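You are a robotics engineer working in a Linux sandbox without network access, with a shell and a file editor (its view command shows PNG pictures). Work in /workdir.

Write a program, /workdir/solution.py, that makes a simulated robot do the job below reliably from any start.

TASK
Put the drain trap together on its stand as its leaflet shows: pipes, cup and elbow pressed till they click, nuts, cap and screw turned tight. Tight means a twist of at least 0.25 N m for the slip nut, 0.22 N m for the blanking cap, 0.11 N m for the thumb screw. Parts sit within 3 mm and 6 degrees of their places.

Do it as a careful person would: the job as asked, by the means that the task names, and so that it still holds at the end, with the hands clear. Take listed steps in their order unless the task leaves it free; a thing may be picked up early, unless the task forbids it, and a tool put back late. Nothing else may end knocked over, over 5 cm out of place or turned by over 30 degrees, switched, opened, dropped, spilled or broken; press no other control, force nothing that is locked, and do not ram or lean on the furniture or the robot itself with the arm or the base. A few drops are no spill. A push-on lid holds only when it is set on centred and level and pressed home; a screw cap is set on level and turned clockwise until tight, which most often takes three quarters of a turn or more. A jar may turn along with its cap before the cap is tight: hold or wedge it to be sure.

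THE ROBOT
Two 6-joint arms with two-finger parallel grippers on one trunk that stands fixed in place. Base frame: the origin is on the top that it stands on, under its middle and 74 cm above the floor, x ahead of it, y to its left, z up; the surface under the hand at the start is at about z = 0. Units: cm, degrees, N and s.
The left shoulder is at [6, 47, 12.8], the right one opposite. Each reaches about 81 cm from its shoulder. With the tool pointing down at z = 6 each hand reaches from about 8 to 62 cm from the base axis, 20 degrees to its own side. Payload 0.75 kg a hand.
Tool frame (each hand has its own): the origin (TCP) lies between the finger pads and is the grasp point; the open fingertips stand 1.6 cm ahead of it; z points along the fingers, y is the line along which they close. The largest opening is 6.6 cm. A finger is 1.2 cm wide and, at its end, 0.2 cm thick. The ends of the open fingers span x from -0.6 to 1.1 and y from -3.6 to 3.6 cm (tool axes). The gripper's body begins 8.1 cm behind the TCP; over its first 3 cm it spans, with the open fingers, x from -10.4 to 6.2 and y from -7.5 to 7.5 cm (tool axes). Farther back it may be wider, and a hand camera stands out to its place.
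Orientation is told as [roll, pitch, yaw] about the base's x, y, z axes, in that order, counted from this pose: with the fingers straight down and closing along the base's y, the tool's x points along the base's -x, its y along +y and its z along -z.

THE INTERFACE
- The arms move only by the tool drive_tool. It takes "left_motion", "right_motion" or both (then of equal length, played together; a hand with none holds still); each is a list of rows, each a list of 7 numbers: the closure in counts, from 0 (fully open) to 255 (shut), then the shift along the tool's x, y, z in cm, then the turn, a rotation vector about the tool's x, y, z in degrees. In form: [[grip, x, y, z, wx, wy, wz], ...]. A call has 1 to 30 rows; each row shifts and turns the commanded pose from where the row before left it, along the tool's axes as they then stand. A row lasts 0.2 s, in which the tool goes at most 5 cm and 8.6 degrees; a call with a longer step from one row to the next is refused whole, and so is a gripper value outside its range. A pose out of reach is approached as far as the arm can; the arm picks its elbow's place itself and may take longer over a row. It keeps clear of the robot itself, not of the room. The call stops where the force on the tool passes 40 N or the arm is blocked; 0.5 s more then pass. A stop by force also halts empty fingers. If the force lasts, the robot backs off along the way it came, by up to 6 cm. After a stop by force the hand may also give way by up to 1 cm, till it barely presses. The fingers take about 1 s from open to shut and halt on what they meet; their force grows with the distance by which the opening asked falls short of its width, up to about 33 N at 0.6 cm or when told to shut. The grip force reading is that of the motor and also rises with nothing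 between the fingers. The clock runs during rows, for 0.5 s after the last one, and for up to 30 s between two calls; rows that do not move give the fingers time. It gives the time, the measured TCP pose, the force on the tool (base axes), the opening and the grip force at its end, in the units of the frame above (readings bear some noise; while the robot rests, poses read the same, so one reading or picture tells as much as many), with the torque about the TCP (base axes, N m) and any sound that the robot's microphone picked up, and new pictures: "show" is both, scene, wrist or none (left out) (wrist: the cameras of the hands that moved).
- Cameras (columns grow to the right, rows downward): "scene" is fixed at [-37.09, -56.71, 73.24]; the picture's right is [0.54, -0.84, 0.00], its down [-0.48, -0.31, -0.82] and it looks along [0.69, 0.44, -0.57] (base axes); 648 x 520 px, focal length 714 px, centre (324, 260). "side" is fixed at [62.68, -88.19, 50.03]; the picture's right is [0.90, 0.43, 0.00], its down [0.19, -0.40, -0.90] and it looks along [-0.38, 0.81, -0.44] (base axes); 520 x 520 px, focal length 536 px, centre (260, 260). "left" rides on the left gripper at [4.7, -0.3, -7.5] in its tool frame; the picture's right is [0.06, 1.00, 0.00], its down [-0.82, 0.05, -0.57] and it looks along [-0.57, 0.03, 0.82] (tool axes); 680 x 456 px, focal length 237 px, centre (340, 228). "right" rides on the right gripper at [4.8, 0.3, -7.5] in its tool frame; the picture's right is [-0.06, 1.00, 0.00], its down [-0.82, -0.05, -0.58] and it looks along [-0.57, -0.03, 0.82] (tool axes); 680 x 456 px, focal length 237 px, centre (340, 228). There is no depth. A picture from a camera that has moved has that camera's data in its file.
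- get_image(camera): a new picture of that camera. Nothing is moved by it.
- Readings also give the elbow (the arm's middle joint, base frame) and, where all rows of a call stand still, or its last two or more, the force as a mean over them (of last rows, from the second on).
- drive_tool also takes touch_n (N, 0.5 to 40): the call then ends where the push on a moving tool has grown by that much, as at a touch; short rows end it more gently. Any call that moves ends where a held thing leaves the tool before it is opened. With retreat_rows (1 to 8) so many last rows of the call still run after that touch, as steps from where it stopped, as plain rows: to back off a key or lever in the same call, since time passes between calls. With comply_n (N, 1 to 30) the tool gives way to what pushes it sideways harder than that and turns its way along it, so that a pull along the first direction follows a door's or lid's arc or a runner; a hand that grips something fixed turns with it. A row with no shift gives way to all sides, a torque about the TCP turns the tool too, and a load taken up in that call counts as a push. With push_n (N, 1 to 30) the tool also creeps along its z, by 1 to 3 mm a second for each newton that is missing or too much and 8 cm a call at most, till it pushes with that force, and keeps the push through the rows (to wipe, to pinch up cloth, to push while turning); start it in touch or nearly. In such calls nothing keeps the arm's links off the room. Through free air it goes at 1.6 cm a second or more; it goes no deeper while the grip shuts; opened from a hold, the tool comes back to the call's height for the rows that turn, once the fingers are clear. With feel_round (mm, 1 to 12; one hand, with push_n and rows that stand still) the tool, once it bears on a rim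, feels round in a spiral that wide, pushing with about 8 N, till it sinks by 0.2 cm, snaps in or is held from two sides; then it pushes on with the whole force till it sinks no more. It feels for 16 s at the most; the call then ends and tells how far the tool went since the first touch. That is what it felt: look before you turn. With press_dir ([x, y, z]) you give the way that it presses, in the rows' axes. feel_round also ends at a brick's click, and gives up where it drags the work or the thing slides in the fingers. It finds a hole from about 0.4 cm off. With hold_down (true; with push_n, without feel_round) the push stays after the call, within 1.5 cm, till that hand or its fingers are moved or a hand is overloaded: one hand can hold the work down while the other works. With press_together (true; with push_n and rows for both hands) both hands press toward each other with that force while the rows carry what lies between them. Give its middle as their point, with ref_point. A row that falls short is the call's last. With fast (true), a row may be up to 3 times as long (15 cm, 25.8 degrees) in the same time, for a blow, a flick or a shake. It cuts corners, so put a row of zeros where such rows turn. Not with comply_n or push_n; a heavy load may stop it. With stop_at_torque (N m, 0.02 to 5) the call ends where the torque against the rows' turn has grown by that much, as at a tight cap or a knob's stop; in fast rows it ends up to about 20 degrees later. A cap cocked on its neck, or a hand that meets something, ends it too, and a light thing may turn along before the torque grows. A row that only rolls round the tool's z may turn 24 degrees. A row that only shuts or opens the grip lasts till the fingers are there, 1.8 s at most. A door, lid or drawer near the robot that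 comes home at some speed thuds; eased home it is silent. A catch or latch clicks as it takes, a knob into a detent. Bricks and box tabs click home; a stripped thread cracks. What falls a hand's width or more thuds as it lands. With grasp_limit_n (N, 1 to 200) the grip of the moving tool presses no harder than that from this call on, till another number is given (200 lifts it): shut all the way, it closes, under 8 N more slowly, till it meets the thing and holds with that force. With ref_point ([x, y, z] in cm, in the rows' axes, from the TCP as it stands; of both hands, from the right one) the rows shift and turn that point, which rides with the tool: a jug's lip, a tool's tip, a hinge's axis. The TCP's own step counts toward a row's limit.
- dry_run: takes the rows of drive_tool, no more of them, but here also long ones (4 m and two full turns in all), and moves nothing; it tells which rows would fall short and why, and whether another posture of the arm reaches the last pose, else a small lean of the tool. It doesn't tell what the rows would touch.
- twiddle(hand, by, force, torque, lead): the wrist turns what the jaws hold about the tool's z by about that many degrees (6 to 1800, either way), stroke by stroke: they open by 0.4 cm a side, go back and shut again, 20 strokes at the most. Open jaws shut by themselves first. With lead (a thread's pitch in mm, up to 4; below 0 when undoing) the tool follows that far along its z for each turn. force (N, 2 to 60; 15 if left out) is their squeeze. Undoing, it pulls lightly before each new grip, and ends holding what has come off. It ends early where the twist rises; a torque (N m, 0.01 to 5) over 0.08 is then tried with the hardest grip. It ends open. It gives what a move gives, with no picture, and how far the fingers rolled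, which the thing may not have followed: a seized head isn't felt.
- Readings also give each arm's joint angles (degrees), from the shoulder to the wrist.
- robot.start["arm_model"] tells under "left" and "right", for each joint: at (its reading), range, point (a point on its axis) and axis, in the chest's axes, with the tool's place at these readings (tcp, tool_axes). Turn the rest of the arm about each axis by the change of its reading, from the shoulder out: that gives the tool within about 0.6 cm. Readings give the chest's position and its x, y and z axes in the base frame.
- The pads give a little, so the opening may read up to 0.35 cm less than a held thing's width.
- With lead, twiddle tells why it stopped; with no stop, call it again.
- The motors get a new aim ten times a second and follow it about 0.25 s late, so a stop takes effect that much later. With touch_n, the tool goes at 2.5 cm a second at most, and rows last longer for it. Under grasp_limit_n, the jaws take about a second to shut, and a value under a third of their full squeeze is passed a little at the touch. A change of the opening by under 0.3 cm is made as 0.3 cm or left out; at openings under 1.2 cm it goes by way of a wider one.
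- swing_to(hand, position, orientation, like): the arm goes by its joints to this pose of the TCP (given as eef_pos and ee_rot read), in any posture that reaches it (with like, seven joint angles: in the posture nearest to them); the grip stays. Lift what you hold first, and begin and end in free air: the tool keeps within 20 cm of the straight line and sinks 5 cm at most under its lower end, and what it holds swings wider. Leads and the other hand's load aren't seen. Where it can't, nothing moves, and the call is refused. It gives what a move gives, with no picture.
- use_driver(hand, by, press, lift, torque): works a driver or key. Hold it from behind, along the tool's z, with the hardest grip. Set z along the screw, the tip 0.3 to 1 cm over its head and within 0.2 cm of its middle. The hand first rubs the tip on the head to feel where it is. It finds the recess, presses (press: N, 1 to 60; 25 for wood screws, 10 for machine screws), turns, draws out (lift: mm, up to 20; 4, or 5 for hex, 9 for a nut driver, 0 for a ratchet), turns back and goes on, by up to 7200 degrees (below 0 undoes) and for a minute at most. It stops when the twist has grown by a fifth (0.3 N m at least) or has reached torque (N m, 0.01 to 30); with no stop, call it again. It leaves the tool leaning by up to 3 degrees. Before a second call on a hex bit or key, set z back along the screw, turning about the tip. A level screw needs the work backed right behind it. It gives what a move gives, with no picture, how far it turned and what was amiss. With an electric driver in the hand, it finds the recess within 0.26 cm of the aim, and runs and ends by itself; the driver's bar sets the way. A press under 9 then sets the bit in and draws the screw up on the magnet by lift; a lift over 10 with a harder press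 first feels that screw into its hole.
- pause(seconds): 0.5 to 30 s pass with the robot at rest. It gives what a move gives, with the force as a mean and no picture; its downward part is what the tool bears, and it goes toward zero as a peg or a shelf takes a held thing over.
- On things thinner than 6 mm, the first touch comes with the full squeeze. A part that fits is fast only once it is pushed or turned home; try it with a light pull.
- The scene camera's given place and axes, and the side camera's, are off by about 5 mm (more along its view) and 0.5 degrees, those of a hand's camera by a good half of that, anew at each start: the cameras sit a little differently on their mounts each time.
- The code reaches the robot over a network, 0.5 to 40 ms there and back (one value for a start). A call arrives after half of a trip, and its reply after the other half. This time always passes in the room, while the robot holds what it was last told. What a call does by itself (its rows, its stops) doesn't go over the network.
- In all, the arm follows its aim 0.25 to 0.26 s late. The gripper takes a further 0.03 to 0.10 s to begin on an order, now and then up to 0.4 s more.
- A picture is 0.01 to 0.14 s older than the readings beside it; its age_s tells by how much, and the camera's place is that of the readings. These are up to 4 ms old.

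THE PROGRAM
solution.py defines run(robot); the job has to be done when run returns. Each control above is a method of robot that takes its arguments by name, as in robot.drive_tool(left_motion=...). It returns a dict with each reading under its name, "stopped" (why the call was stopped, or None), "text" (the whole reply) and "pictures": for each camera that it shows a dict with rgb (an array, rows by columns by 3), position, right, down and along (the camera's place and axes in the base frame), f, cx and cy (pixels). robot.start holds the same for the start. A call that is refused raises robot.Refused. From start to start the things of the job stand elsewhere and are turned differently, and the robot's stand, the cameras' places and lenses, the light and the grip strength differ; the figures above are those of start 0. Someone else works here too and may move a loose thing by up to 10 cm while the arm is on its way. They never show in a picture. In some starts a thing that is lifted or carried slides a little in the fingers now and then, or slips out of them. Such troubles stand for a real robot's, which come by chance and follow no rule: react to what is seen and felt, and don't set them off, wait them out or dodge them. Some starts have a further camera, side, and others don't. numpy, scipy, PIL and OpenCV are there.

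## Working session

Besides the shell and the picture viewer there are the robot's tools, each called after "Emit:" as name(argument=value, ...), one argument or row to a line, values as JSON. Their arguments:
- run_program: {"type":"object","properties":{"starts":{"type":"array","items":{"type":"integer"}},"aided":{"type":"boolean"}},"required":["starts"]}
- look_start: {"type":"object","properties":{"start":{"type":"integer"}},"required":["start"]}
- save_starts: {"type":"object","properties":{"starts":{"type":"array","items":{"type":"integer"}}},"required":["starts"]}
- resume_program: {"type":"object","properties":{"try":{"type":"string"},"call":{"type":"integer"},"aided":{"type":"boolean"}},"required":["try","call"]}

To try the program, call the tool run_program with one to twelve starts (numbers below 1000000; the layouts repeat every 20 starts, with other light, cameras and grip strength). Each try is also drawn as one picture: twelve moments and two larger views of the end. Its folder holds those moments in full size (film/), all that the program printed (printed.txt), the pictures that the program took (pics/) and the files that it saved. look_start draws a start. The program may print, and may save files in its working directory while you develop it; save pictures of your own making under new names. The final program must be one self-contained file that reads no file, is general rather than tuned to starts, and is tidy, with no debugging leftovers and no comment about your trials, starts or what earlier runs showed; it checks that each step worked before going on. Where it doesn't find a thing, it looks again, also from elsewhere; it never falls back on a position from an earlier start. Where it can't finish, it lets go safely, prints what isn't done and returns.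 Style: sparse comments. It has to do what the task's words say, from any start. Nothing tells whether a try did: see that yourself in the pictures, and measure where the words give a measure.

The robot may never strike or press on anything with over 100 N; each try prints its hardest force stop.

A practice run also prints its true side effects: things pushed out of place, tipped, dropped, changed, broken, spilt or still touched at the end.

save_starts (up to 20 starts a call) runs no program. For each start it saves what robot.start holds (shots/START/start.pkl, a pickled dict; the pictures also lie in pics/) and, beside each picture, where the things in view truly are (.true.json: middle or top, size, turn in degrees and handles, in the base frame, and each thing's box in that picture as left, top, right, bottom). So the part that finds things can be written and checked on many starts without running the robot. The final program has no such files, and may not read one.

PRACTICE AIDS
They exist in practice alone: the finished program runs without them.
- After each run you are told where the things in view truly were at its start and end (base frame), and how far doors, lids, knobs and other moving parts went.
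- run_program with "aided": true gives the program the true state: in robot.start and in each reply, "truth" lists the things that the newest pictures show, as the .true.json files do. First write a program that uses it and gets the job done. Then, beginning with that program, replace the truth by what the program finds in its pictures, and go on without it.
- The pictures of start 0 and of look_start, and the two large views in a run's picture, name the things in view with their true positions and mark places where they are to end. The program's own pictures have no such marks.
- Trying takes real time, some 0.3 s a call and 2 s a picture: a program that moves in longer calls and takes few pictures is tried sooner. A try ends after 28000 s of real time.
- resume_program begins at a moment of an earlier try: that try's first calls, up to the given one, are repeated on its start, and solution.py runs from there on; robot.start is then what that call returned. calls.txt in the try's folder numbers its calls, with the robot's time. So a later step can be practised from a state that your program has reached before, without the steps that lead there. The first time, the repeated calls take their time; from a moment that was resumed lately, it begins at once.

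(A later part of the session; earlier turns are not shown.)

```bash
cd /workdir; cat src/k_handle.py src/m_job.py
```

```text
# ---------------------------------------------------------------- taking, passing and carrying parts

FLIP = pose(R=DOWN)


class Handler(Finder):
    def watch(self, arm, part, doubt):
        """Looks for a part that is not in this hand, near where it should be."""
        view = self.prepare(self.look(arm))
        blockers = SCREENS + STAND + self.part_solids([part]) + hand_solids(self.other(arm).tool, self.other(arm).gap)
        fit = search([view], edges_for(part.shapes, blockers), part.T, doubt, 1200, 3)
        fit.view = view
        note("watch", arm.name, part.name, view, fit, untwist(fit.T @ inv(part.T), part.T[:3, 3]))
        return fit

    def confirm(self, part, fit):
        """Makes sure that a loose part still lies as it did."""
        view, scene = fit.view, LANDMARKS + SCREENS + ROOM + self.part_solids([part])
        merit = evidence(part, fit, view, scene)
        rival = locate(part, [view], guesses(part, view, fit.T[:2, 3])[:8], scene)
        note("confirm", merit, rival.merit if rival else 0)
        if rival and rival.merit > max(1.25 * merit + 3, 5) and not alike(part, rival.T, fit.T, 3):
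            part.T = rival.T
        elif fit.score < (0.4 if merit < 1 else 0.2):
            part.T = None
        elif not alike(part, fit.T, part.T, 5):
            part.T = fit.T
        else:
            return
        raise Trouble("the %s does not lie as it did" % part.name)

    def get_ready(self, arm, T, opening):
        """Brings the open fingers to a little way before the pose T."""
        arm.opening, arm.grip = opening, counts(opening)
        ready = arm.leaned(T @ pose((0, 0, -5.5)))
        self.travel(arm, ready)
        arm.settle(ready, 0.3, tries=2)

    def grab(self, arm, part, G, width, opening, squeeze):
        """Comes to the part along the fingers, watching it, and closes on it."""
        passed = self.other(arm).held is part
        self.get_ready(arm, part.T @ G, opening)
        first = spread(0.4, 5) if passed else spread((0.2, 0.2, 0.35), 2) if part.placed else spread((0.5, 0.5, 0.2), 5)
        for back, doubt in ((2.4, first), (0, spread(0.15, 2))):
            fit = self.watch(arm, part, doubt * (0.15 if part.placed and part.slender else 1))
            if not passed and not part.placed:
                self.confirm(part, fit)
            if fit.score > 0.2:
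                part.T = pose(fit.T[:3, 3], part.T[:3, :3]) if part.placed else fit.T
            elif back and not (part.placed and part.slender):
                raise Trouble("the %s is not to be seen" % part.name)
            if not part.placed and self.free(arm, arm.inverse(arm.leaned(part.T @ G))[None], self.trap_solids(), opening)[0] < -0.7:
                raise Trouble("the trap is in the way to the " + part.name)
            arm.glide(arm.leaned(part.T @ G @ pose((0, 0, -back))), 1.0, rest=1)
            if back:
                arm.settle(arm.leaned(part.T @ G @ pose((0, 0, -back))), 0.3, tries=2)
        off, tip = apart(arm.tool, part.T @ G)[0], apply(part.T @ G, 1.56 * EZ)
        flat = part.kind == "ring" and not part.sink and not passed and tip[2] - ground(tip) < 0.55
        if off < 0.8:
            off = arm.settle(arm.leaned(part.T @ G), 0.13, scale=(1, 1, 0.3 if flat else 1), tries=3)
        creeping = part.placed and part.slender and off < 1.2
        if creeping:
            arm.relax()
            off = arm.creep(arm.leaned(part.T @ G), 0.2)
        if off > 0.5:
            raise Trouble("the hand is held off the " + part.name)
        sink = max(tip[2] - ground(tip), 0) + 0.15 if flat else part.sink
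        if sink:
            arm.glide(shifted(part.T @ G, -sink * EZ), 0.3, rest=2, touching=True)
        if sink or part.placed and not creeping:
            arm.bear(arm.tool, -4 * flat)
        T = inv(arm.tool) @ part.T
        reply = arm.fingers(0, squeeze)
        note("grab", off, arm.gap, width, reply)
        if abs(arm.gap - width + 0.1) > min(0.4 if part.kind == "ring" else 0.6, 0.5 * width):
            raise Trouble("the fingers missed the " + part.name)
        T[:3, :3] = align(T[:3, 2], T[:3, 2] * [1, 0, 1]) @ T[:3, :3] if abs(G[2, 1]) < 0.01 else T[:3, :3]
        T[1, 3] = inv(G)[1, 3]
        arm.hold(part, T)

    def check_hold(self, arm, trusting=False):
        """Measures how the part lies in the fingers, or with trusting only looks for a plain slide. Gives the picture."""
        part, view = arm.held, self.look(arm)
        T, R, scene = arm.tool @ part.in_hand, arm.tool[:3, :3], SCREENS + STAND + self.part_solids()
        edges_of, ring = edges_for(part.shapes, scene), part.kind == "ring"
        doubt = spread((0.2, 0.06, 0.2), (0.4, 1, 0.4) if ring else (1.5, 4, 1.5), R) * (0.04 if trusting else 1)
        fit = search([view], edges_of, T, doubt, 800, 3)
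        slid = search([view], edges_of, T, spread((0.3, 0.1, 0.3), (3, 8, 3), R) if ring else spread((0.6, 0.1, 0.6), (4, 14, 4), R), 3000, 4)
        note("hold", arm.name, part.name, view, fit, untwist(inv(arm.tool) @ fit.T @ inv(part.in_hand), part.in_hand[:3, 3]), "wide", slid.score)
        if slid.score > fit.score + (0.13 if trusting else 0.08) and slid.count > 0.7 * fit.count:
            fit = slid
            note("slid", untwist(inv(arm.tool) @ fit.T @ inv(part.in_hand), part.in_hand[:3, 3]))
        elif trusting and fit.score > 0.25:
            return view
        if part in self.parts[1:3] and not trusting:
            flipped = search([view], edges_of, fit.T @ FLIP, spread((0.3, 0.1, 0.3), (1.5, 4, 1.5), R), 800, 3)
            note("flipped", fit.score, flipped.score)
            fit = flipped if flipped.score > max(fit.score + 0.08, 0.4) else fit
        if fit.score < 0.35 and not ring:
            starts = [twist(np.r_[-back * R[:, 2], turn * DEG * R[:, 1]], apply(arm.tool, 0.9 * EZ)) @ T
                      for turn in range(-40, 41, 20) for back in (0, 1.2)]
            fits = [fit] + [search([view], edges_of, start, spread((0.4, 0.1, 0.4), (3, 8, 3), R), 800, 2) for start in starts]
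            merits = [evidence(part, other, view, scene) + 2 * (other is fit) for other in fits]
            fit = fits[int(np.argmax(merits))]
            note("swung", np.array(merits), fit, untwist(inv(arm.tool) @ fit.T @ inv(part.in_hand), part.in_hand[:3, 3]))
        if fit.score > 0.25:
            part.in_hand = inv(arm.tool) @ fit.T
        return view

    def pick(self, grips, arms):
        part = grips.part
        part.T, self.landmarks, self.host = upright_spin(part, part.T), LANDMARKS, None
        arm, G, width, opening = grips.pick(arms, part.tried)
        part.tried.append((arm, part.T @ G))
        self.park(self.other(arm))
        arm.loosen()
        self.grab(arm, part, G, width, opening, part.squeeze)
        arm.glide(arm.within_reach(shifted(arm.tool, 4.5 * EZ)), 1.0, rest=1)
        self.check_hold(arm)
        part.tried.pop()
        return arm

    def hand_over(self, grips, giver):
        part, taker = grips.part, self.other(giver)
        T, G, width = grips.exchange(giver)
        self.travel(giver, T)
        self.check_hold(giver)
        part.T = giver.tool @ part.in_hand
        self.grab(taker, part, G, width, min(width + SPREAD_OPEN, OPEN), part.squeeze)
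        giver.held = None
        self.let_go(giver, part, 1.2, 7)
        self.check_hold(taker)
        self.park(giver)
        return taker

    def let_go(self, arm, part, wider, back):
        """Opens the fingers and draws them back, at least till they are clear of the part."""
        arm.held, arm.opening = None, min(arm.gap + wider, OPEN)
        arm.fingers(arm.opening)
        tips = (apply(inv(arm.tool) @ part.T, part.skin) if part.T is not None else np.zeros((1, 3)))[:, 2].min()
        arm.glide(arm.leaned(arm.tool @ pose((0, 0, -min(max(back, 3.3 - tips), 9)))), 1.0, rest=1)

    def lay_down(self, grips, arm, taker=None):
        """Sets the held part down on a free spot, which the taker is to reach."""
        part, self.landmarks, self.host = arm.held, LANDMARKS, None
        self.park(self.other(arm))
        for _ in range(3):
            (T, rest), before = grips.free_spot(arm, taker), part.in_hand
            self.travel(arm, arm.leaned(shifted(T, 3 * EZ)))
            self.check_hold(arm)
            if alike(part, before, part.in_hand, 2):
                break
        arm.glide(T, 0.5, rest=2)
        part.T = rest
        self.let_go(arm, part, 1.2, 5.5)
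        part.T = self.watch(arm, part, spread((0.4, 0.4, 0.1), 4)).T

    def fetch(self, grips):
        """Takes the part up, into a hand that can bring it to its seat. Gives that arm and the part's pose there."""
        part = grips.part
        arm = next((arm for arm in self.arms if arm.held is part), None)
        if arm:
            self.check_hold(arm)
        else:
            arm = self.pick(grips, self.arms)
        for count in range(6):
            held, other = inv(part.in_hand), self.other(arm)
            cost = grips.seat_costs(arm, held[None], np.array([arm.gap + 0.1]))[0]
            passing = np.inf if part.sink else (grips.meeting(held, arm.gap + 0.15).min(1) + grips.outlook[other]).min()
            relay = grips.relay if (arm.tool @ part.in_hand)[2, 2] > 0.5 and part.stands or np.isinf(passing) else np.inf
            note("options", cost.min(), passing, relay)
            if cost.min() < min(passing, relay) + 0.3 + 0.5 * count ** 2:
                return arm, part.seat @ grips.spun[np.argmin(cost)]
            if passing < relay:
                arm = self.hand_over(grips, arm)
            else:
                self.lay_down(grips, arm, grips.fitter)
                arm = self.pick(grips, [grips.fitter])
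        raise Trouble("no grip brings the %s to its place" % part.name)

    def withdraw(self, arm):
        """After a mishap: takes the hand clear of what it is near."""
        arm.relax()
        if arm.held and arm.held.placed:
            arm.held = None
        if not arm.held:
            arm.fingers(max(arm.opening, arm.gap))
        for way in ((arm.held.lift + 1) * EZ,) if arm.held else (-4 * arm.tool[:3, 2], 3 * EZ):
            solids = self.obstacles(arm) + (UNSEEN if any(part.T is None for part in self.parts) else [])
            near = self.free(arm, arm.joints[None], solids)[0] < 1.2
            goal = arm.leaned(shifted(arm.tool, way))
            if near and arm.room(arm.inverse(goal)) > -3 * DEG:
                arm.glide(goal, 0.8, rest=1)


# ---------------------------------------------------------------- the job

class Job(Fitter):
    vain = 0

    def steps(self):
        """The leaflet's order. Both nuts go on before either is turned, as they take the seals down."""
        washer, long_pipe, short_pipe, cap, seal, other_seal, nut, other_nut, cup, elbow, gasket, flange, screw, dome = self.parts
        return [(self.place, washer), (self.click, long_pipe), (self.click, short_pipe), (self.screw_on, cap), (self.place, seal),
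                (self.place, other_seal), (self.place, nut), (self.place, other_nut), (self.screw_on, nut), (self.screw_on, other_nut),
                (self.click, cup), (self.click, elbow), (self.lay_true, gasket), (self.place, flange), (self.screw_on, screw),
                (self.place, dome)]

    def empty_hands(self, but=None):
        for arm in self.arms:
            if arm.held and arm.held is not but:
                self.lay_down(Grips(self, arm.held), arm)

    def place(self, part):
        if part.placed:
            return
        if all(arm.held is not part for arm in self.arms):
            if part.T is None:
                self.survey()
            self.choose_twin(part)
            if part.T is None and self.review(part):
                return
            if part.T is None:
                raise Trouble("the %s is not to be found" % part.name)
        self.put(part)

    def choose_twin(self, part):
        """Of two like parts, the inlet gets the one that lies on its side."""
        for twin in self.parts:
            if twin.name == part.name and twin is not part and not twin.placed and twin.T is not None:
                if part.T is None or (twin.T[1, 3] - part.T[1, 3]) * (part.seat[1, 3] - twin.seat[1, 3]) > 0:
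                    part.T, twin.T = twin.T, part.T

    def click(self, part):
        self.place(part)
        if self.unlatched():
            self.press_home(part)
        part.T, part.done = pose(part.seat[:3, 3], turns(2, math.atan2(part.T[1, 0], part.T[0, 0]))), True

    def screw_on(self, part):
        self.place(part)
        self.tighten(part)
        part.T, part.done = part.seat.copy(), True

    def lay_true(self, part):
        self.place(part)
        self.centre(part)
        part.T, part.done = pose(np.r_[part.T[:2, 3], part.seat[2, 3]]), True

    def audit(self):
        """Looks whether the top part of each stack is still there."""
        self.ears.alarm, self.landmarks, self.host = False, STAND, None
        for base in self.parts[:3]:
            for part in reversed(self.stack(base)):
                if part.placed:
                    T = part.T
                    if self.review(part):
                        part.T = T if part.done else part.T
                        break

    def secure(self, near):
        """Presses the push fits home again after one was heard to give, first those near the last work.

        Where round after round of the hardest push brings no click, the joint has clicked unheard."""
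        before, rounds, self.vain = self.unlatched(), self.vain + 1, 0
        for pipe in sorted(self.parts[1:3], key=lambda pipe: norm((pipe.seat - near.seat)[:2, 3])):
            for part in reversed(self.stack(pipe)):
                if self.unlatched() and part.placed and part.top:
                    T = part.T
                    if self.review(part):
                        gave = self.press_home(part)
                        part.T = T if part.done else part.T
                        if gave:
                            return
                        break
        if self.unlatched() == before:
            self.vain = rounds % 3
            self.unheard += before * (rounds == 3)

    def check_over(self):
        """Looks at the finished trap once more; tells whether all is there and home."""
        elbow = self.parts[9]
        self.audit()
        if elbow.placed and self.review(elbow):
            self.swivel(elbow)
        if self.unlatched():
            raise Trouble("a push fit is not clicked home")
        return all(part.finished() for part in self.parts)

    def recover(self, count):
        for arm in sorted(self.arms, key=lambda arm: bool(arm.held)):
            self.withdraw(arm)
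        if count % 3 == 0:
            self.empty_hands()
            self.ears.alarm = True

    def work(self):
        """Always takes the first step that is still open, and tries it again where it fails."""
        failures, failed, part, screw = {part: 0 for part in self.parts}, None, self.parts[0], self.parts[12]
        while True:
            try:
                if failed:
                    self.recover(failures[failed])
                if self.ears.alarm:
                    self.audit()
                if self.unlatched() and screw.done == screw.placed and not any(arm.held for arm in self.arms):    # a loose screw takes no push
                    self.secure(part)
                left = [(step, part) for step, part in self.steps() if not (part.placed if step == self.place else part.done)]
                step, part = left[0] if left else (None, part)
                self.empty_hands(but=part)
                if step:
                    step(part)
                    note("step", part)
                elif self.check_over():
                    return
                failed = None
            except (Trouble, self.robot.Refused, np.linalg.LinAlgError) as trouble:
                print("Trouble: %s." % trouble)
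                failed = part
                note("TROUBLE", str(trouble), failed)
                failures[failed] += 1
                if failures[failed] > 16:
                    raise Trouble(str(trouble))
                if failures[failed] % 4 == 0 and not failed.placed:
                    failed.T = None

    def stand_clear(self):
        for arm in self.arms:
            try:
                self.withdraw(arm)
                if arm.held:
                    self.lay_down(Grips(self, arm.held), arm)
                self.park(arm)
            except (Trouble, self.robot.Refused) as trouble:
                print("While standing clear: %s." % trouble)


def run(robot):
    job = Job(robot)
    try:
        job.find_stand()
        job.work()
        print("The trap is put together.")
    except Trouble as trouble:
        print("Stopped: %s. Not done: %s." % (trouble, ", ".join(part.name for part in job.parts if not part.finished())))
    job.stand_clear()
```

```bash
cd /workdir; cat src/l_fit.py
```

```text
# ---------------------------------------------------------------- fitting parts

PECKS = [np.zeros(3)] * 2 + [np.array([math.cos(a * DEG), math.sin(a * DEG), 0]) for a in (0, 180, 60, 240, 120, 300)]
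GENTLE, PUSH, WRIST_FRICTION = 12, 9, 0.04


class Fitter(Handler):
    unheard = 0

    def at_stand(self, arm):
        self.park(self.other(arm))
        self.landmarks, self.host = STAND, None
        arm.loosen()

    def unlatched(self):
        """How many of the push fits on the trap are not home."""
        count = sum(part.placed for part in self.parts if part.kind == "push") - self.ears.latched
        self.unheard = min(self.unheard, count)
        return count - self.unheard

    def height(self, arm):
        return (arm.tool @ arm.held.in_hand)[2, 3] - arm.held.seat[2, 3]

    def over(self, arm, seat, height):
        """The tool pose that has the held part at a height over its seat."""
        return arm.leaned(shifted(seat, height * EZ) @ inv(arm.held.in_hand), apply(arm.held.in_hand, -arm.held.half * EZ))

    def hover(self, arm, seat, height):
        arm.settle(self.over(arm, seat, height), 0.07, apply(arm.held.in_hand, -arm.held.half * EZ), (1, 1, 0.3))

    def size_up(self, arm, seat):
        """Holds the part beside its seat, where the camera sees both whole; gives the seat as it is seen."""
        part, host = arm.held, arm.held.host
        self.at_stand(arm)
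        ahead, far = unit((seat @ inv(part.in_hand))[:3, 0] * [1, 1, 0]), 2.4 + 0.5 * part.radius
        options = [(self.over(arm, shifted(seat, far * (side * cross(EZ, ahead) - back * ahead)), part.lift + up), 0.25 * up + 1.5 * (1 - back))
                   for side in (-1, 1) for back in (1, 0.3) for up in (0.5, 2, 4)]
        tools = np.array([T for T, _ in options])
        joints = arm.inverse(tools)
        cost = ([extra + 6 * apart(T, seat @ inv(part.in_hand))[1] for T, extra in options]
                + 3 * np.exp(-self.free(arm, joints, self.obstacles(arm)) / 0.7))
        self.travel(arm, tools[np.argmin(cost + 20 * (arm.room(joints) < 0))])
        arm.glide(arm.tool, rest=1)
        view = self.check_hold(arm)
        if not host:
            return seat
        blockers = SCREENS + STAND + self.part_solids([host]) + part.solids(arm.tool @ part.in_hand)
        fit = search([view], edges_for(host.shapes, blockers), host.T, spread((0.12, 0.12, 0.04), 0.4), 600, 2, 3)
        note("host", host.name, view, fit, fit.T[:3, 3] - host.seat[:3, 3])
        if fit.score > 0.3:
            host.T, self.host = pose(np.r_[fit.T[:2, 3], host.T[2, 3]], host.T[:3, :3]), host
        return shifted(seat, (host.T[:3, 3] - host.seat[:3, 3]) * [1, 1, 0] * (fit.score > 0.3))

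    def aim_over(self, arm, seat):
        part = arm.held
        self.travel(arm, self.over(arm, seat, part.lift + 0.2))
        for count in range(3):
            self.check_hold(arm, True)
            off = norm((apply(arm.tool @ part.in_hand, -part.half * EZ) - seat[:3, 3])[:2])
            self.hover(arm, seat, part.lift - 0.5)
            if count and off < 0.12:
                break

    def lower(self, arm, seat, goal, caught=0.55):
        """Takes the held part straight down to a height over its seat; gives how far it stays short."""
        for height in np.linspace(self.height(arm), goal, int(abs(self.height(arm) - goal) / 0.7) + 2)[1:]:
            reply = arm.glide(self.over(arm, seat, height), 0.5, rest=2, touching=height < arm.held.lift - 0.9)
            note("down", height, (arm.tool @ arm.held.in_hand)[:3, 3] - seat[:3, 3], arm.force)
            if reply["stopped"] or self.height(arm) > height + caught:
                break
        return self.height(arm) - goal

    def peck(self, arm, seat, rim, goal, radius):
        """Tries places round the seat till the held part gets past a rim, toward a height; gives the place aimed at."""
        drift = np.zeros(3)
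        for count, way in enumerate(PECKS):
            place = shifted(seat, radius * turns(2, arm.joints[0]) @ way)
            if count == 1 and norm(drift) < 0.07:
                continue
            if count:
                height = np.clip(self.height(arm), rim, rim + 0.4) + 0.4
                arm.glide(shifted(arm.tool, 0.5 * EZ), 0.5, rest=1)
                self.hover(arm, place, height)
            if self.lower(arm, shifted(place, -drift), goal) < 0.55 * (rim - goal):
                return shifted(place, -drift)
            foot = apply(arm.tool @ arm.held.in_hand, -arm.held.half * EZ)
            drift = np.clip(drift + 0.7 * (foot - place[:3, 3]) * [1, 1, 0], -0.3, 0.3)    # friction takes the way down off its line
        raise Trouble("the %s does not find its way in" % arm.held.name)

    def press(self, arm, gripping=True):
        """Pushes straight down, harder step by step, till no joint is open. A side load would spring a joint as the push ends."""
        start, sunk = arm.tool, 0
        for force in range(15, 28 if arm.held else 32, 4):
            stopped = arm.bear(shifted(start, sunk * EZ), force)["stopped"]
            sunk = min(arm.tool[2, 3] - start[2, 3], 0)
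            note("pressed", force, untwist(arm.tool @ inv(start), apply(start, EZ)), arm.force, self.unlatched())
            if stopped or not self.unlatched() or sunk < -0.9:
                break
        if not gripping:
            return arm.jump(shifted(arm.tool, 1.2 * EZ))
        for share in (0,) if stopped else (1, 0.5, 0):
            arm.bear(arm.tool, share * force)
            note("eased", untwist(arm.tool @ inv(start), apply(start, EZ)), arm.force, self.unlatched())

    def push_in(self, arm, seat):
        """Presses the held part home, as hard as the fingers can without its sliding in them."""
        part = arm.held
        self.lower(arm, self.peck(arm, seat, part.rim, part.rim - 0.65, 0.2), 0.15)
        part.T, part.placed = seat, True
        self.press(arm)
        arm.loosen()
        return True

    def slip_over(self, arm, seat):
        """Takes the held nut down over the seal, which may hang on the pipe's shoulder, and then over that shoulder."""
        start = arm.held.start
        self.peck(arm, seat, start + 1.3, start + 0.65, 0.25)
        try:
            self.peck(arm, seat, start + 0.7, start - 0.1, 0.12)
        except Trouble:
            self.lower(arm, seat, start - 0.1)

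    def start_thread(self, arm, seat):
        """Sets the tip of the held screw into its hole. Where it stands on the rim, turning it lets it slide in."""
        place, way = self.peck(arm, seat, arm.held.rim, arm.held.rim - 0.7, 0.14), 1 if arm.q[5] < 0.5 else -1
        arm.fingers(0, GENTLE)
        touch = self.lower(arm, place, 0.1) + 0.1
        note("!touch", arm.held)
        for turn in np.arange(1, 6) * 32 * DEG:
            if self.height(arm) < max(min(touch - 0.25, 0.42), 0.3):
                break
            arm.glide(self.over(arm, place @ pose(R=turns(2, -way * turn)), 0.1), rest=1, touching=True)
            note("wiggle", touch, self.height(arm), arm.force)
        arm.fingers(0)
        self.check_hold(arm, True)
        return self.height(arm) < 0.5

    def set_in(self, arm, seat):
        """Takes the held part from over its seat down into it; tells whether it got there."""
        part = arm.held
        if part.kind == "push":
            return self.push_in(arm, seat)
        if part.slender:
            return self.start_thread(arm, seat)
        if part.rim:
            return self.peck(arm, seat, part.rim, part.start, 0.16) is not None
        goal = part.start - 0.1
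        if part.sink:
            goal = part.start + 0.05 - part.half - apply(inv(part.in_hand), hand_balls(0)[0])[:, 2].min()
        if part.name == "slip nut":
            self.slip_over(arm, seat)
        elif self.lower(arm, seat, goal) > 0.4 and part.kind != "ring":
            arm.feel_round(8)
        self.check_hold(arm, True)
        T = arm.tool @ part.in_hand
        off, tilt = norm(apply(T, -part.half * EZ)[:2] - part.seat[:2, 3]), angle(T[:3, 2], EZ)
        note("set", self.height(arm) - goal, off, tilt / DEG)
        return self.height(arm) - goal < (0.9 if part.name == "slip nut" else 0.6) and off < 0.5 and tilt < 12 * DEG

    def put(self, part):
        """Fetches a part, sets it in its place, lets go and looks at how it sits."""
        grips = Grips(self, part)
        arm, seat = self.fetch(grips)
        note("held", part)
        before = part.in_hand
        seat = self.size_up(arm, seat)
        slid = not alike(part, before, part.in_hand, 2)
        if slid and np.isinf(grips.seat_costs(arm, inv(part.in_hand)[None], np.array([arm.gap + 0.1])).min()):
            raise Trouble("the %s has slid in the fingers" % part.name)
        self.aim_over(arm, seat)
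        if not self.set_in(arm, seat):
            raise Trouble("the %s does not go in" % part.name)
        note("!down", part)
        arm.relax()
        part.T = shifted(seat, min(part.start, 1) * EZ)
        self.let_go(arm, part, 0.95 if part.sink else 1.2, part.lift - part.start + 2)
        if not self.review(part, self.look(arm)):
            raise Trouble("the %s does not sit in its place" % part.name)
        note("put", part)

    def spy(self, part, view, T):
        """Fits a part in a picture near a pose on the trap; fit.seen tells whether it is there."""
        scene = STAND + SCREENS + self.part_solids([part])
        edges_of = edges_for(part.shapes, scene + self.prepare(view).hidden_by)
        starts = [T, T @ FLIP] if part in self.parts[1:3] and not part.done and self.unlatched() else [T]
        doubt = spread((0.18, 0.18, 0.45), (3, 3, 9) if len(part.spins) == 1 else 3)
        fits = [search([view], edges_of, start, doubt, 1500, 3) for start in starts]
        if part.name == "pipe seal":
            shoulder = shifted(part.seat, (part.start - 1.4) * EZ)
            hooked = [shoulder @ pose(R=turns(2, a) @ turns(1, tilt * DEG)) for a in np.arange(8) * math.pi / 4 for tilt in (8, 22)]
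            fits = [refine([view], edges_of, start, spread(0.2, 5)) for start in hooked + [part.seat]]
        for fit in fits:
            fit.merit = evidence(part, fit, view, scene)
        fit = max(fits, key=lambda fit: fit.merit - 4 * (fit.T[2, 2] < 0))
        covered = part is self.parts[8] and self.parts[10].placed    # the gasket hides the cup's colour
        fit.seen = fit.count > 20 and (fit.score > 0.3 and fit.merit > 2
                                       or fit.score > 0.45 and part.colour not in VIVID and (covered or fit.merit > -4))
        note("spy", view.arm.name, part.name, view, fit, fit.merit, fit.T[:3, 3] - part.seat[:3, 3], angle(fit.T[:3, 2], EZ) / DEG)
        return fit

    def review(self, part, view=None):
        """Looks, if need be from several sides, whether a part is on its place, and notes what is found."""
        T, views, astray = shifted(part.seat, 0 if part.done else min(part.start, 1) * EZ), [], []
        T = T if part.T is None else pose(T[:3, 3], part.T[:3, :3] if len(part.spins) == 1 else None)
        part.T, part.placed = T, True
        for _ in range(3):
            views.append(view or self.sight(T[:3, 3], 13, (15, 40), views))
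            fit, view = self.spy(part, views[-1], T), None
            off, tilt = fit.T[:3, 3] - part.seat[:3, 3], angle(fit.T[:3, 2], EZ)
            high = 1.3 if part.torque else 0.45 if part.kind == "lay" else 0.9
            sits = norm(off[:2]) < 0.5 + 0.2 * bool(part.sink) and -0.65 < off[2] < high and tilt < (25 if part.torque else 10) * DEG
            if fit.seen and (part.name == "pipe seal" or sits):
                part.T = fit.T
                return True
            astray += [fit.T] if fit.seen and (off[2] > -0.65 or norm(off[:2]) > 1) else []
            if len(astray) == 2:
                break
        part.T = astray[-1] if astray else None
        part.placed = part.done = False
        return False

    def from_above(self, part, G, opening, sweeping=False, spins=range(0, 360, 15)):
        """The arm and the spin of the grip G along a fitted part's axis, and how far that grip can turn on."""
        G, best = np.array([pose(R=turns(2, -a * DEG)) @ G for a in spins]), (np.inf,)
        solids = self.obstacles(but=[part] if sweeping else self.stack(part))
        for graze, arm in itertools.product((0, 0.3), self.arms):
            tools = [np.array([arm.leaned(T @ g) for g in G]) for T in (part.T, pose(part.seat[:3, 3], part.T[:3, :3]))]
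            cost = np.maximum(*[rate(self, arm, T, np.full(len(G), opening), solids, None, graze) for T in tools])
            cost += 20 * angle(tools[1][0, :3, 2], -part.T[:3, 2]) + 20 * graze
            roll = arm.inverse(tools[0])[:, 5]
            for first, n in itertools.product(range(len(G)), range(3, 18) if sweeping else (0,)):
                span = (first + np.arange(n + 1)) % len(G)
                value = cost[span].max() + (2.0 / n if sweeping else 0.1 * abs(roll[first] - arm.joints[5]))
                if roll[span[-1]] >= roll[first] and value < best[0]:
                    best = value, arm, G[first], n * 15
        if not np.isfinite(best[0]):
            raise Trouble("no hand reaches the %s from above" % part.name)
        return best[1:]

    def stack(self, part):
        """The parts that share an axis with this one, in the order in which they go on."""
        return [other for other in self.parts if norm((other.seat - part.seat)[:2, 3]) < 1]

    def come_down(self, arm, T, gap):
        """Brings the empty fingers to a pose on the trap from above."""
        self.at_stand(arm)
        arm.opening, arm.grip = gap, counts(gap)
        self.travel(arm, arm.leaned(shifted(T, 3.5 * EZ)))
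        for back in (1.6, 0):
            self.look(arm)
            arm.settle(arm.leaned(shifted(T, back * EZ)), 0.08, 1.5 * EZ, (1, 1, 0.3))

    def press_home(self, part):
        """Presses with the fingertips on the middle of a stack's top part, till the joints under it stay clicked.

        Tells whether one that was home has been left open."""
        height, gap, closing = part.top
        part.T = pose(np.r_[part.T[:2, 3], part.seat[2, 3]], part.seat[:3, :3])
        arm, G, _ = self.from_above(part, pose((0, 0, height - part.half + 2.15), DOWN) @ pose((-0.33, 0, 0)), gap + 0.3)
        self.come_down(arm, part.T @ G, gap)
        if closing:
            arm.fingers(0, 10)
        self.ears.most = self.ears.latched
        for _ in range(5):
            for T in (part.T, part.seat):
                arm.glide(arm.leaned(shifted(T @ G, -0.7 * EZ)), 0.4, rest=1, touching=True)
            self.press(arm, closing)
            if closing or self.ears.latched == self.ears.most:
                break
            self.look(arm)
            arm.settle(arm.leaned(part.T @ G), 0.08, 1.5 * EZ, (1, 1, 0.3))
        note("!home", part)
        self.let_go(arm, part, 0.8 * closing, 4)
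        arm.loosen()
        if not self.review(part, self.look(arm)) or self.unlatched() and part.T[2, 3] - part.seat[2, 3] > 0.4:
            raise Trouble("the %s does not click home" % part.name)
        return self.ears.latched < self.ears.most

    def swivel(self, elbow):
        """Turns the elbow on its pipe till its spout points the right way."""
        F, width, depth = elbow.holds[0]
        for _ in range(4):
            R = elbow.T[:3, :3] @ elbow.seat[:3, :3].T
            off = math.atan2(R[1, 0], R[0, 0]) / DEG
            note("swivel", off, elbow)
            if abs(off) < 3.3:
                return
            elbow.T = pose(elbow.seat[:3, 3], turns(2, off * DEG) @ elbow.seat[:3, :3])
            arm, G, _ = self.from_above(elbow, F @ pose((0, 0, depth), DOWN), width + 1.3, spins=(0, 180))
            self.at_stand(arm)
            self.grab(arm, elbow, G, width, width + 1.3, 200)
            arm.bear(arm.tool, PUSH)
            arm.roll(off + math.copysign(0.5, off), 3)
            arm.relax()
            elbow.T[:3, :3] = elbow.seat[:3, :3]
            self.let_go(arm, elbow, 1.2, 4)
            if not self.review(elbow, self.look(arm)):
                break
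        raise Trouble("the elbow does not point the right way")

    def centre(self, part):
        """Nudges a ring that lies off its middle, with a fingertip on either side of it."""
        for count in range(4):
            off = (part.T[:3, 3] - part.host.T[:3, 3]) * [1, 1, 0]
            note("centre", off, part)
            if norm(off) < 0.15 + 0.03 * count and angle(part.T[:3, 2], EZ) < 4.5 * DEG:
                return
            part.T = pose(part.T[:3, 3], turns(2, math.atan2(-off[0], off[1])))
            G = pose((0, 0, part.seat[2, 3] - part.T[2, 3] + 1.05), DOWN) @ pose((-0.33, 0, 0))
            arm, G, _ = self.from_above(part, G, OPEN, spins=(0, 180))
            self.come_down(arm, shifted(part.T @ G, -0.3 * off), OPEN)
            arm.settle(arm.leaned(shifted(part.T @ G, -off)), 0.07, 1.5 * EZ, (1, 1, 0.3))
            arm.fingers(0, 4)
            note("caliper", arm.gap)
            self.let_go(arm, part, 1.2, 4)
            if not self.review(part, self.look(arm)):
                break
        raise Trouble("the %s does not lie in the middle" % part.name)

    def steady(self, cup, driver, T):
        """Holds the cup from the side with the other hand, clear of the driver that is to turn in the pose T."""
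        arm, width, cup.T = self.other(driver), cup.holds[0][1], cup.seat.copy()
        G = np.array([pose((0, 0, height - cup.half), turns(2, a * DEG) @ DOWN @ turns(1, tilt * DEG)) @ pose((-0.3, 0, -depth))
                      for a in range(0, 360, 5) for tilt, height, depth in ((88, 2.65, 0.85), (78, 2.65, 0.85), (67, 2.45, 1.2))])
        swept = [solid for a in cup.spins[::2] for solid in self.arm_solids(driver, driver.inverse(T @ pose(R=turns(2, a))), 3.0)]
        solids, joints = self.obstacles(but=[cup]), arm.inverse(cup.T @ G)
        cost = 0.3 * np.abs(joints[:, 3]) - 2 * G[:, 2, 2]
        for back, gap in ((0, OPEN), (0, width), (5.5, OPEN)):
            cost += rate(self, arm, cup.T @ G @ pose((0, 0, -back)), np.full(len(G), gap), solids, np.isfinite(cost), 0.3)
        cost += rate(self, arm, cup.T @ G, np.full(len(G), OPEN), swept, np.isfinite(cost), 0.9)
        if np.isinf(cost.min()):
            raise Trouble("no hand can hold the " + cup.name)
        note("steady", arm.name, cost.min(), np.isfinite(cost).sum(), (joints[np.argmin(cost)] / DEG).round().tolist(), self.free(arm, joints[np.argmin(cost)][None], swept))
        arm.loosen()
        self.grab(arm, cup, G[np.argmin(cost)], width, OPEN, 15)
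        note("!steady", cup)
        arm.held, cup.T = None, cup.seat.copy()

    def stroke(self, arm, part, sweep):
        """Turns the held part on by up to sweep degrees; tells how sure it is to be tight, from 0 to 1."""
        start = arm.q[5]  # dev
        arm.bear(arm.tool, PUSH)
        reply = arm.roll(sweep, 12 if self.height(arm) > 0.45 or part.slender else 6, stop_at_torque=0.05 + 0.35 * part.torque)
        note("piece", (arm.q[5] - start) / DEG, self.height(arm), arm.force, arm.twist, self.unlatched())
        note("!stroke", part)
        sure = self.snug(arm, part) if reply["stopped"] or arm.twist > 0.8 * part.torque else 0
        arm.relax()
        return sure

    def snug(self, arm, part):
        """Turns on in small steps with the hardest grip, till the twist is well over what the part needs.

        A twist that is barely enough, or that falls off again, has to be found more than once."""
        twists, count, need = [], 4 if part.slender else 2, WRIST_FRICTION + part.torque
        while len(twists) < 14 and arm.room(arm.joints) > -3 * DEG:
            arm.roll(*[1.5 if part.slender or max(twists, default=0) < 0.8 * part.torque else 0.7] * 2)
            twists.append(arm.twist)
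            if sum(twists[-count:]) / count > need + 0.25 * part.torque + 0.01:
                break
        note("snug", np.array(twists))
        if sum(twists[-count:]) / count > need + 0.25 * part.torque:
            return 1
        means = np.convolve(twists + [0], np.ones(count + 1) / (count + 1))
        return 0.5 if means[len(twists) - 1] > need else 0.25 * (means.max() > need)

    def tighten(self, part):
        """Screws a part down stroke by stroke. The thumb screw would turn the cup along, so the other hand holds that."""
        (F, width, depth), cup = part.holds[0], self.parts[8]
        play, rise = (0.07, 0.25) if part.slender else (0.2, 1.3)
        part.T = shifted(part.seat, np.clip(part.T[:3, 3] - part.seat[:3, 3], (-play, -play, 0), (play, play, rise)))
        opening = min(width + 1.3, OPEN)
        arm, G, sweep = self.from_above(part, F @ pose((0, 0, depth + 0.35 * part.slender), DOWN), opening, True)
        self.at_stand(arm)
        if part.slender:
            self.get_ready(arm, part.T @ G, opening)
            self.steady(cup, arm, arm.leaned(part.T @ G))
        self.grab(arm, part, G, width, opening, 200)
        sure = 0
        for _ in range(int((1500 if part.slender else 2400) / sweep) + 4):
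            start = arm.q[5]
            sure += self.stroke(arm, part, sweep)
            part.T, arm.held = pose((arm.tool @ inv(G))[:3, 3]), None
            arm.fingers(min(arm.gap + 1.1, OPEN))
            if sure >= 1:
                break
            part.T = shifted(part.seat, 0.1 * EZ) if part.slender else part.T
            arm.roll((start - arm.aim[5]) / DEG, 20)
            arm.loosen()
            fit = self.watch(arm, part, spread(0.07, 0.5) if part.slender else spread(0.15, 1.5))
            if fit.score > 0.2:
                part.T = pose(fit.T[:3, 3])
            note("turning", part)
            arm.settle(arm.leaned(part.T @ G), 0.15 - 0.05 * part.slender, tries=3)
            arm.relax()
            arm.creep(arm.leaned(part.T @ G), 0.25 if part.slender else 0.4)
            arm.fingers(0)
            if abs(arm.gap - width) > 0.6:
                raise Trouble("the fingers missed the " + part.name)
            arm.hold(part, inv(arm.tool) @ part.T)
        self.let_go(arm, part, 0, part.lift + 1)
        if part.slender:
            self.let_go(self.other(arm), cup, 1.5, 6)
        arm.loosen()
        seated = self.review(part, self.look(arm))
        note("tight", part)
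        if sure < 1 or not seated or part.T[2, 3] - part.seat[2, 3] > 0.55 + 0.3 * part.slender:
            raise Trouble("the %s does not come down tight" % part.name)
```

Emit:
resume_program(
  try="044_start105",
  call=1035,
  aided=true,
)

```text
start 105: the program ran to its end; ended at 1911 s after 153 calls; force stops 0; side effects: none; picture: runs/047_start105/film.png
truly, at the start (base frame, cm): pipe seal middle [28.8, 27.5, 2.1], turned -90.0 degrees; pipe seal middle [28.8, -28.5, 2.1], turned -90.0 degrees; branch washer middle [28.8, -20.5, 2.0], turned -90.0 degrees; waste gasket middle [28.8, 19.5, 2.0], turned -90.0 degrees; waste flange middle [51.1, -4.9, 1.4], turned 178.0 degrees; strainer dome middle [53.8, -17.0, 1.9], turned 14.0 degrees; long pipe middle [35.4, 18.8, 2.4], turned 165.0 degrees; short pipe middle [44.6, -14.3, 2.4], turned -101.0 degrees; slip nut middle [42.7, 29.9, 1.9], turned 100.0 degrees; slip nut middle [37.3, -28.5, 1.9], turned -90.0 degrees; outlet elbow middle [49.0, -34.4, 2.5], turned -114.0 degrees; blanking cap middle [47.8, -20.7, 1.9], turned 140.0 degrees; waste cup middle [53.5, 31.8, 2.3], turned -179.0 degrees; thumb screw middle [53.9, 3.4, 0.9], turned 166.0 degrees; trap stand middle [32.3, -0.5, 5.9], turned -90.0 degrees; trap parts board middle [37.3, -0.5, 1.1], turned -90.0 degrees
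truly, at the end (base frame, cm): waste gasket middle [32.2, 0.4, 20.2], turned -15.0 degrees; waste flange middle [32.1, 0.3, 19.9], turned -59.0 degrees; strainer dome middle [32.1, 0.4, 21.3], turned 44.0 degrees; long pipe middle [32.1, 0.3, 13.1], turned -115.0 degrees; short pipe middle [32.1, -8.2, 12.0], turned -179.0 degrees; slip nut middle [32.1, 0.3, 10.9], turned -102.0 degrees; slip nut middle [32.1, -8.2, 10.9], turned -66.0 degrees; outlet elbow middle [32.1, -8.9, 16.2], turned -90.0 degrees; blanking cap middle [32.1, 7.8, 9.4], turned -124.0 degrees; waste cup middle [32.1, 0.3, 18.2], turned 165.0 degrees; thumb screw middle [32.1, 0.3, 20.4], turned -63.0 degrees; trap stand middle [32.1, -0.7, 5.9], turned -90.0 degrees; trap parts board middle [37.2, -0.5, 1.1], turned -90.0 degrees; filter leaflet middle [66.7, -2.0, 13.3], turned -90.0 degrees; trap leaflet middle [66.7, 41.2, 13.3], turned -90.0 degrees
```

```bash
cd /workdir; cat runs/047_start105/printed.txt | tail -20; cut -c1-260 runs/047_start105/log.txt | head -150
```

```text
#5   settle left off [-0.01  0.03  0.07] want [-59.9  31.5  33.9] [  -11.5  5689.5 -8594.4] is [-59.9  31.5  33.7] [  -11.5  5700.9 -8582.9] aim [-59.8  31.1  33.1] [  -17.2  5695.2 -8577.2] slack [ 0.   -0.01  0.07] [ 0.  -4.  -4.6]
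#5 steady right 1.47 8 [43.0, 16.0, 100.0, 80.0, 51.0, 74.0] [1.29]
#6   settle right off [-0.04  0.06 -0.23] want [ 36.9  10.5 104.4] [4429.  3288.8 4274.3] is [ 36.9  10.9 104.3] [4434.7 3306.  4274.3] aim [ 37.1  10.5 104.4] [4451.9 3283.  4291.5] slack [ 0.03 -0.05  0.03] [ -4.  -11.5   1.7]
#7 watch right waste cup sure 0.58 score 0.45 n75 [ 0.01 -0.07  0.05] [-0.3 -0.4  0. ]
#8   settle right off [-0.02  0.02  0.01] want [ 40.5  13.7 102.3] [4537.8 3094.  4245.6] is [ 40.6  13.7 102.3] [4543.6 3088.2 4251.3] aim [ 40.7  13.5 101.5] [4560.7 3071.1 4234.2] slack [ 0.01 -0.04  0.01] [-6.3 -9.7 -1.7]
#9 watch right waste cup sure 0.59 score 0.42 n69 [0.   0.01 0.01] [ 0.1 -0.1 -0. ]
#10   settle right off [0.05 0.09 0.05] want [ 43.2  16.4 100.1] [4606.6 2950.7 4239.9] is [43.3 16.6 99.7] [4600.9 2950.7 4257.1] aim [43.4 16.2 99.2] [4629.5 2933.5 4239.9] slack [-0.01 -0.1   0.15] [  0.6 -10.3  -4.6]
#12   fingers right (0, 15) gap 5.30 tcp [ 0.26 -1.19 -1.7 ] -> [ 0.27 -1.18 -1.69] tilt 66.78
#13 grab 0.12 5.30 5.34 F 0.1 16.4
#14 TRUE !steady waste cup [-0.2  0.9 18. ] tilt 0 yaw 163.00 believed [ 0.07  1.03 18.14] tilt 0
#17   settle left off [ 0.04 -0.04  0.12] want [-59.9  31.5  33.9] [  -11.5  5689.5 -8594.4] is [-59.9  31.4  33.8] [  -11.5  5683.7 -8600.1] aim [-60.1  31.4  33.1] [  -22.9  5700.9 -8600.1] slack [-0.06  0.25  0.  ] [-2.9  7.4 -2.3]
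#18 watch left thumb screw sure 0.55 score 0.81 n51 [ 0.02 -0.02 -0.01] [ 0.1  0.  -0. ]
#20   settle left off [ 0.2  -0.04 -0.2 ] want [-59.8  34.3  34.4] [  -11.5  5781.1 -8582.9] is [-59.6  34.5  34.6] [  -11.5  5758.2 -8577.2] aim [-59.7  31.7  34.8] [    0.   5741.  -8600.1] slack [-0.12 -0.15  0.32] [ 5.2 -8.  -9.2]
#21 watch left thumb screw sure 0.55 score 0.43 n70 [-0.05 -0.09 -0.03] [ 0.3 -0.7  0. ]
#25   settle left off [ 0.06 -0.02  0.02] want [-59.9  36.5  35.2] [  -11.5  5809.8 -8588.6] is [-59.9  36.4  35.3] [   -5.7  5798.3 -8605.8] aim [-60.   35.1  34.7] [   -0.   5815.5 -8611.6] slack [-0.1  -0.11  0.27] [ 1.1  2.9 -1.7]
#27   fingers left (0, 200) gap 1.70 tcp [-0.04 -0.02  2.82] -> [-0.08 -0.03  2.65] tilt 7.03
#28 grab 0.06 1.70 1.74 F 32.9 16.1
#30 piece 254.63 -0.13 [-0.73  0.35  5.35] 0.02 0
#31 TRUE !stroke thumb screw [-0.4  1.1 20.6] tilt 2 yaw 49.00 believed [-0.43  0.89 20.22] tilt 8
#33   fingers left (2.8,) gap 2.79 tcp [-0.38  0.14  2.46] -> [-0.38  0.11  2.35] tilt 5.91
#35 watch left thumb screw sure 0.42 score 0.37 n97 [-0.11  0.03 -0.  ] [-0.  -0.1  0. ]
#35 TRUE turning thumb screw [-0.3  1.1 20.7] tilt 1 yaw 48.00 believed [-0.11  1.1  20.45] tilt 0
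#38   settle left off [ 0.1  -0.08 -0.23] want [-59.6  36.5  35.2] [  -22.9  5855.6 -8577.2] is [-59.6  36.7  35.4] [  -17.2  5838.4 -8577.2] aim [-59.5  33.7  35.9] [  -11.5  5809.8 -8600.1] slack [-0.06 -0.31  0.62] [  0.  -20.6 -13.8]
#45   fingers left (0,) gap 1.67 tcp [-0.14  0.16  2.57] -> [-0.12  0.16  2.58] tilt 6.08
#48 piece 254.39 -0.12 [ 2.5 -6.6  9.5] 0.02 0
#49 TRUE !stroke thumb screw [-0.5  1.2 20.6] tilt 3 yaw 152.00 believed [-0.38  0.87 20.23] tilt 10
#51   fingers left (2.8,) gap 2.79 tcp [-0.41  0.18  2.35] -> [-0.45  0.26  2.48] tilt 5.44
#53 watch left thumb screw sure 0.40 score 0.32 n91 [-0.17  0.02 -0.09] [ 0.1  0.1 -0. ]
#53 TRUE turning thumb screw [-0.4  1.1 20.6] tilt 2 yaw 152.00 believed [-0.17  1.09 20.36] tilt 0
#56   settle left off [0.05 0.06 0.  ] want [-59.9  36.6  35.2] [  -22.9  5867.1 -8594.4] is [-59.9  36.5  35.3] [  -17.2  5867.1 -8617.3] aim [-60.1  33.7  34.9] [   -5.7  5867.1 -8623. ] slack [-0.06 -0.29  0.5 ] [  1.7 -14.9  -0.6]
#58   fingers left (0,) gap 1.67 tcp [-0.13  0.16  2.51] -> [-0.2   0.25  2.55] tilt 5.29
#61 piece 254.62 -0.13 [-6.94  9.4   0.  ] 0.03 0
#62 TRUE !stroke thumb screw [-0.6  1.3 20.5] tilt 4 yaw -107.00 believed [-0.41  1.04 20.22] tilt 8
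#64   fingers left (2.77,) gap 2.75 tcp [-0.51  0.25  2.39] -> [-0.54  0.22  2.36] tilt 4.68
#66 watch left thumb screw sure 0.39 score 0.29 n86 [-0.1   0.02 -0.05] [-0.4  0.2 -0. ]
#66 TRUE turning thumb screw [-0.5  1.2 20.5] tilt 2 yaw -107.00 believed [-0.1   1.09 20.4 ] tilt 0
#68   settle left off [ 0.04 -0.04 -0.04] want [-60.3  35.8  36.5] [  -28.6  5827.  -8617.3] is [-60.3  35.7  36.9] [  -28.6  5804.1 -8623. ] aim [-60.2  32.9  37.2] [  -22.9  5781.1 -8600.1] slack [-0.02 -0.37  0.55] [  3.4 -14.3   6.9]
#70   fingers left (0,) gap 1.67 tcp [-0.12  0.13  2.54] -> [-0.13  0.14  2.61] tilt 5.62
#73 piece 254.88 -0.16 [  5.37 -11.22  14.02] 0.04 0
#74 TRUE !stroke thumb screw [-0.6  1.3 20.4] tilt 4 yaw 1.00 believed [-0.31  0.93 20.19] tilt 9
#76   fingers left (2.77,) gap 2.75 tcp [-0.31  0.21  2.39] -> [-0.28  0.21  2.41] tilt 5.38
#78 watch left thumb screw sure 0.39 score 0.34 n94 [-0.16 -0.01 -0.03] [-0.4 -0.4 -0. ]
#78 TRUE turning thumb screw [-0.5  1.2 20.4] tilt 3 yaw 1.00 believed [-0.16  1.06 20.42] tilt 0
#81   settle left off [ 0.12 -0.12  0.19] want [-60.6  36.1  36. ] [  -28.6  5867.1 -8640.2] is [-60.6  36.4  35. ] [  -28.6  5878.5 -8640.2] aim [-60.8  35.6  35.4] [  -22.9  5832.7 -8623. ] slack [-0.05 -0.28  0.7 ] [  1.1 -26.9   6.9]
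#83   fingers left (0,) gap 1.67 tcp [ 0.   -0.05  2.8 ] -> [-0.06 -0.08  2.81] tilt 5.41
   #86 t1818 drive_tool : stopped in row 7 (left hand): the torque grew by the amount asked
#86 piece 69.93 -0.06 [ 4.8 -7.8  7.9] -0.16 0
#87 TRUE !stroke thumb screw [-0.5  1.3 20.4] tilt 3 yaw -57.00 believed [ 0.11  1.28 20.29] tilt 7
#98 snug [0.1  0.13 0.14 0.16 0.14 0.19 0.13 0.2  0.17 0.21 0.2 ]
#100   fingers left (2.77,) gap 2.75 tcp [-0.23  0.18  2.71] -> [-0.27  0.16  2.69] tilt 5.90
#101   fingers left (2.75,) gap 2.75 tcp [-0.27  0.16  2.69] -> [-0.26  0.16  2.69] tilt 5.90
#103   fingers right (6.6,) gap 6.60 tcp [ 0.27 -1.18 -1.69] -> [-0.02 -1.03 -1.5 ] tilt 67.17
#105 spy left thumb screw sure 0.44 score 0.44 n65 4.21 [-0.05 -0.11  0.11] 1.71
#105 TRUE tight thumb screw [-0.2  0.8 20.4] tilt 0 yaw -63.00 believed [-0.05  0.96 20.46] tilt 2
#105 TRUE step thumb screw [-0.2  0.8 20.4] tilt 0 yaw -63.00 believed [ 0.    1.07 20.35] tilt 0
== step done thumb screw at t 1839 cpu 3
#109   settle right off [-0.03  0.04 -0.28] want [32.2 31.6 72.1] [ -57.3 3500.8  154.7] is [32.3 32.  72. ] [ -68.8 3500.8  143.2] aim [32.  31.2 71.3] [ -63.  3477.9  143.2] slack [-0.14 -0.17  0.08] [ 6.3 -4.6  6.9]
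#110 watch right strainer dome sure 0.77 score 0.52 n173 [-0.11  0.07  0.08] [ 0.1  0.3 -0. ]
#110 confirm 15.60 15.81
#111   settle right off [-0.06  0.08 -0.09] want [32.  35.3 71.4] [ -40.1 3340.3  137.5] is [32.2 35.4 71.4] [ -51.6 3346.1  143.2] aim [31.8 34.7 70.7] [ -28.6 3323.2  131.8] slack [-0.2  -0.22  0.1 ] [12.  -6.3  5.2]
#112 watch right strainer dome sure 0.00 score 0.59 n206 [-0.04 -0.04  0.04] [0.1 0.3 0. ]
#112 confirm 17.47 17.42
#114   settle right off [0.01 0.1  0.07] want [31.9 38.1 70.9] [ -22.9 3225.8  126.1] is [32.  38.1 70.8] [ -17.2 3225.8  131.8] aim [31.5 37.5 70.2] [ -28.6 3202.8  137.5] slack [-0.28 -0.2   0.12] [-3.4 -7.4  6.9]
#115   fingers right (0, 200) gap 2.79 tcp [ 21.58 -17.45 -16.64] -> [ 21.61 -17.45 -16.66] tilt 14.67
#116 grab 0.12 2.79 2.90 F 0.1 33.2
#118 hold right strainer dome sure 0.83 score 0.59 n159 [-0.03 -0.02 -0.01] [ 1.  -0.1 -0.3] wide 0.59
#118 options 3.69 7.83 6.86
#118 TRUE held strainer dome [ 21.5 -16.5   6.1] tilt 0 yaw 14.00 believed [ 21.56 -16.48   6.11] tilt 1
#121 hold right strainer dome sure 0.45 score 0.58 n158 [ 0.    0.   -0.04] [-0.2 -0.4  0.1] wide 0.58
#121 host waste flange sure 0.45 score 0.58 n83 [0.03 0.01 0.06]
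#123 hold right strainer dome sure 0.49 score 0.63 n158 [ 0.    0.01 -0.  ] [-0.1  0.   0. ] wide 0.63
#127   settle right off [0.06 0.03 0.13] want [60.8 33.1 35.4] [  17.2 5552.    57.3] is [60.7 33.1 35.2] [  11.5 5546.2   57.3] aim [60.3 32.4 34. ] [   0.  5563.4   45.8] slack [-0.31 -0.21 -0.43] [-5.7  4.   0. ]
#128 hold right strainer dome sure 0.51 score 0.63 n157 [ 0.    0.01 -0.  ] [-0.1  0.1  0. ] wide 0.64
#132   settle right off [ 0.05  0.03 -0.06] want [60.8 33.2 35.1] [  11.5 5557.7   63. ] is [60.8 32.8 36. ] [  11.5 5511.9   74.5] aim [60.2 30.5 34.9] [  17.2 5534.8   51.6] slack [-0.43 -0.04 -0.7 ] [-4.  27.5 -3.4]
#133 down 2.79 [ 0.06 -0.07  3.29] [ 6.71 12.03  5.81]
#134 down 2.15 [ 0.09 -0.09  2.23] [ 8.74 15.52  7.45]
#135 down 1.50 [ 0.05 -0.07  1.54] [ 8.61 14.88  7.17]
#136 down 0.85 [0.08 0.   1.07] [ 8.37 14.51  6.18]
#137 down 0.20 [ 0.02 -0.02  0.29] [ 8.46 14.34  6.26]
#138 TRUE !down strainer dome [-0.2  0.9 21.5] tilt 1 yaw 44.00 believed [ 0.06  1.06 21.54] tilt 0
#140   fingers right (3.99,) gap 4.01 tcp [ 0.1  -0.01  3.13] -> [0.12 0.02 2.89] tilt 14.35
#142 spy right strainer dome sure 0.53 score 0.60 n145 14.84 [-0.06 -0.04  0.2 ] 0.78
#142 TRUE put strainer dome [-0.2  0.9 21.3] tilt 0 yaw 44.00 believed [-0.06  1.03 21.45] tilt 1
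#142 TRUE step strainer dome [-0.2  0.9 21.3] tilt 0 yaw 44.00 believed [-0.06  1.03 21.45] tilt 1
== step done strainer dome at t 1890 cpu 6
#146 spy left blanking cap sure 0.46 score 0.53 n129 4.53 [ 0.04 -0.05 -0.1 ] 0.73
#148 spy left strainer dome sure 0.51 score 0.46 n167 9.29 [-0.25  0.18  0.39] 3.05
#151 spy right outlet elbow sure 0.59 score 0.52 n166 16.10 [ 0.06 -0.   -0.12] 0.10
#153 spy right outlet elbow sure 0.59 score 0.57 n169 17.06 [ 0.03 -0.02 -0.13] 0.88
#153 TRUE swivel 0 outlet elbow [-0.2 -8.4 16.2] tilt 0 yaw -90.00 believed [ 0.03 -7.48 16.12] tilt 1 yaw -89.6
```

```bash
cd /workdir; ls runs/044_start105 | head; grep -n -i -E "pop|snap|thud" runs/044_start105/calls.txt | cut -c1-220 | head -20; sed -n 1,5p runs/044_start105/calls.txt | cut -c1-200; cat runs/044_start105/printed.txt | head -40; cut -c1-200 runs/047_start105/log.txt | grep -i -E "pop|snap"
```

```text
calls.txt
film
film.png
pics
printed.txt
solution.py
1 1.5 s swing_to
2 5.2 s drive_tool
3 5.9 s swing_to
4 10.9 s drive_tool
5 10.9 s get_image
Trouble: the branch washer does not go in.
Trouble: the hand is held off the thumb screw.
Trouble: the fingers missed the thumb screw.
Trouble: the fingers missed the thumb screw.
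Trouble: the hand is held off the thumb screw.
Trouble: the fingers missed the thumb screw.
Trouble: the fingers missed the thumb screw.
Trouble: the fingers missed the thumb screw.
Trouble: the fingers missed the thumb screw.
Trouble: the hand is held off the thumb screw.
Trouble: the hand is held off the thumb screw.
Trouble: the fingers missed the thumb screw.
Trouble: the hand is held off the thumb screw.
Trouble: the fingers missed the thumb screw.
Trouble: the fingers missed the thumb screw.
Trouble: the fingers missed the thumb screw.
Trouble: the hand is held off the thumb screw.
Trouble: the fingers missed the thumb screw.
Stopped: the fingers missed the thumb screw. Not done: thumb screw, strainer dome.
```

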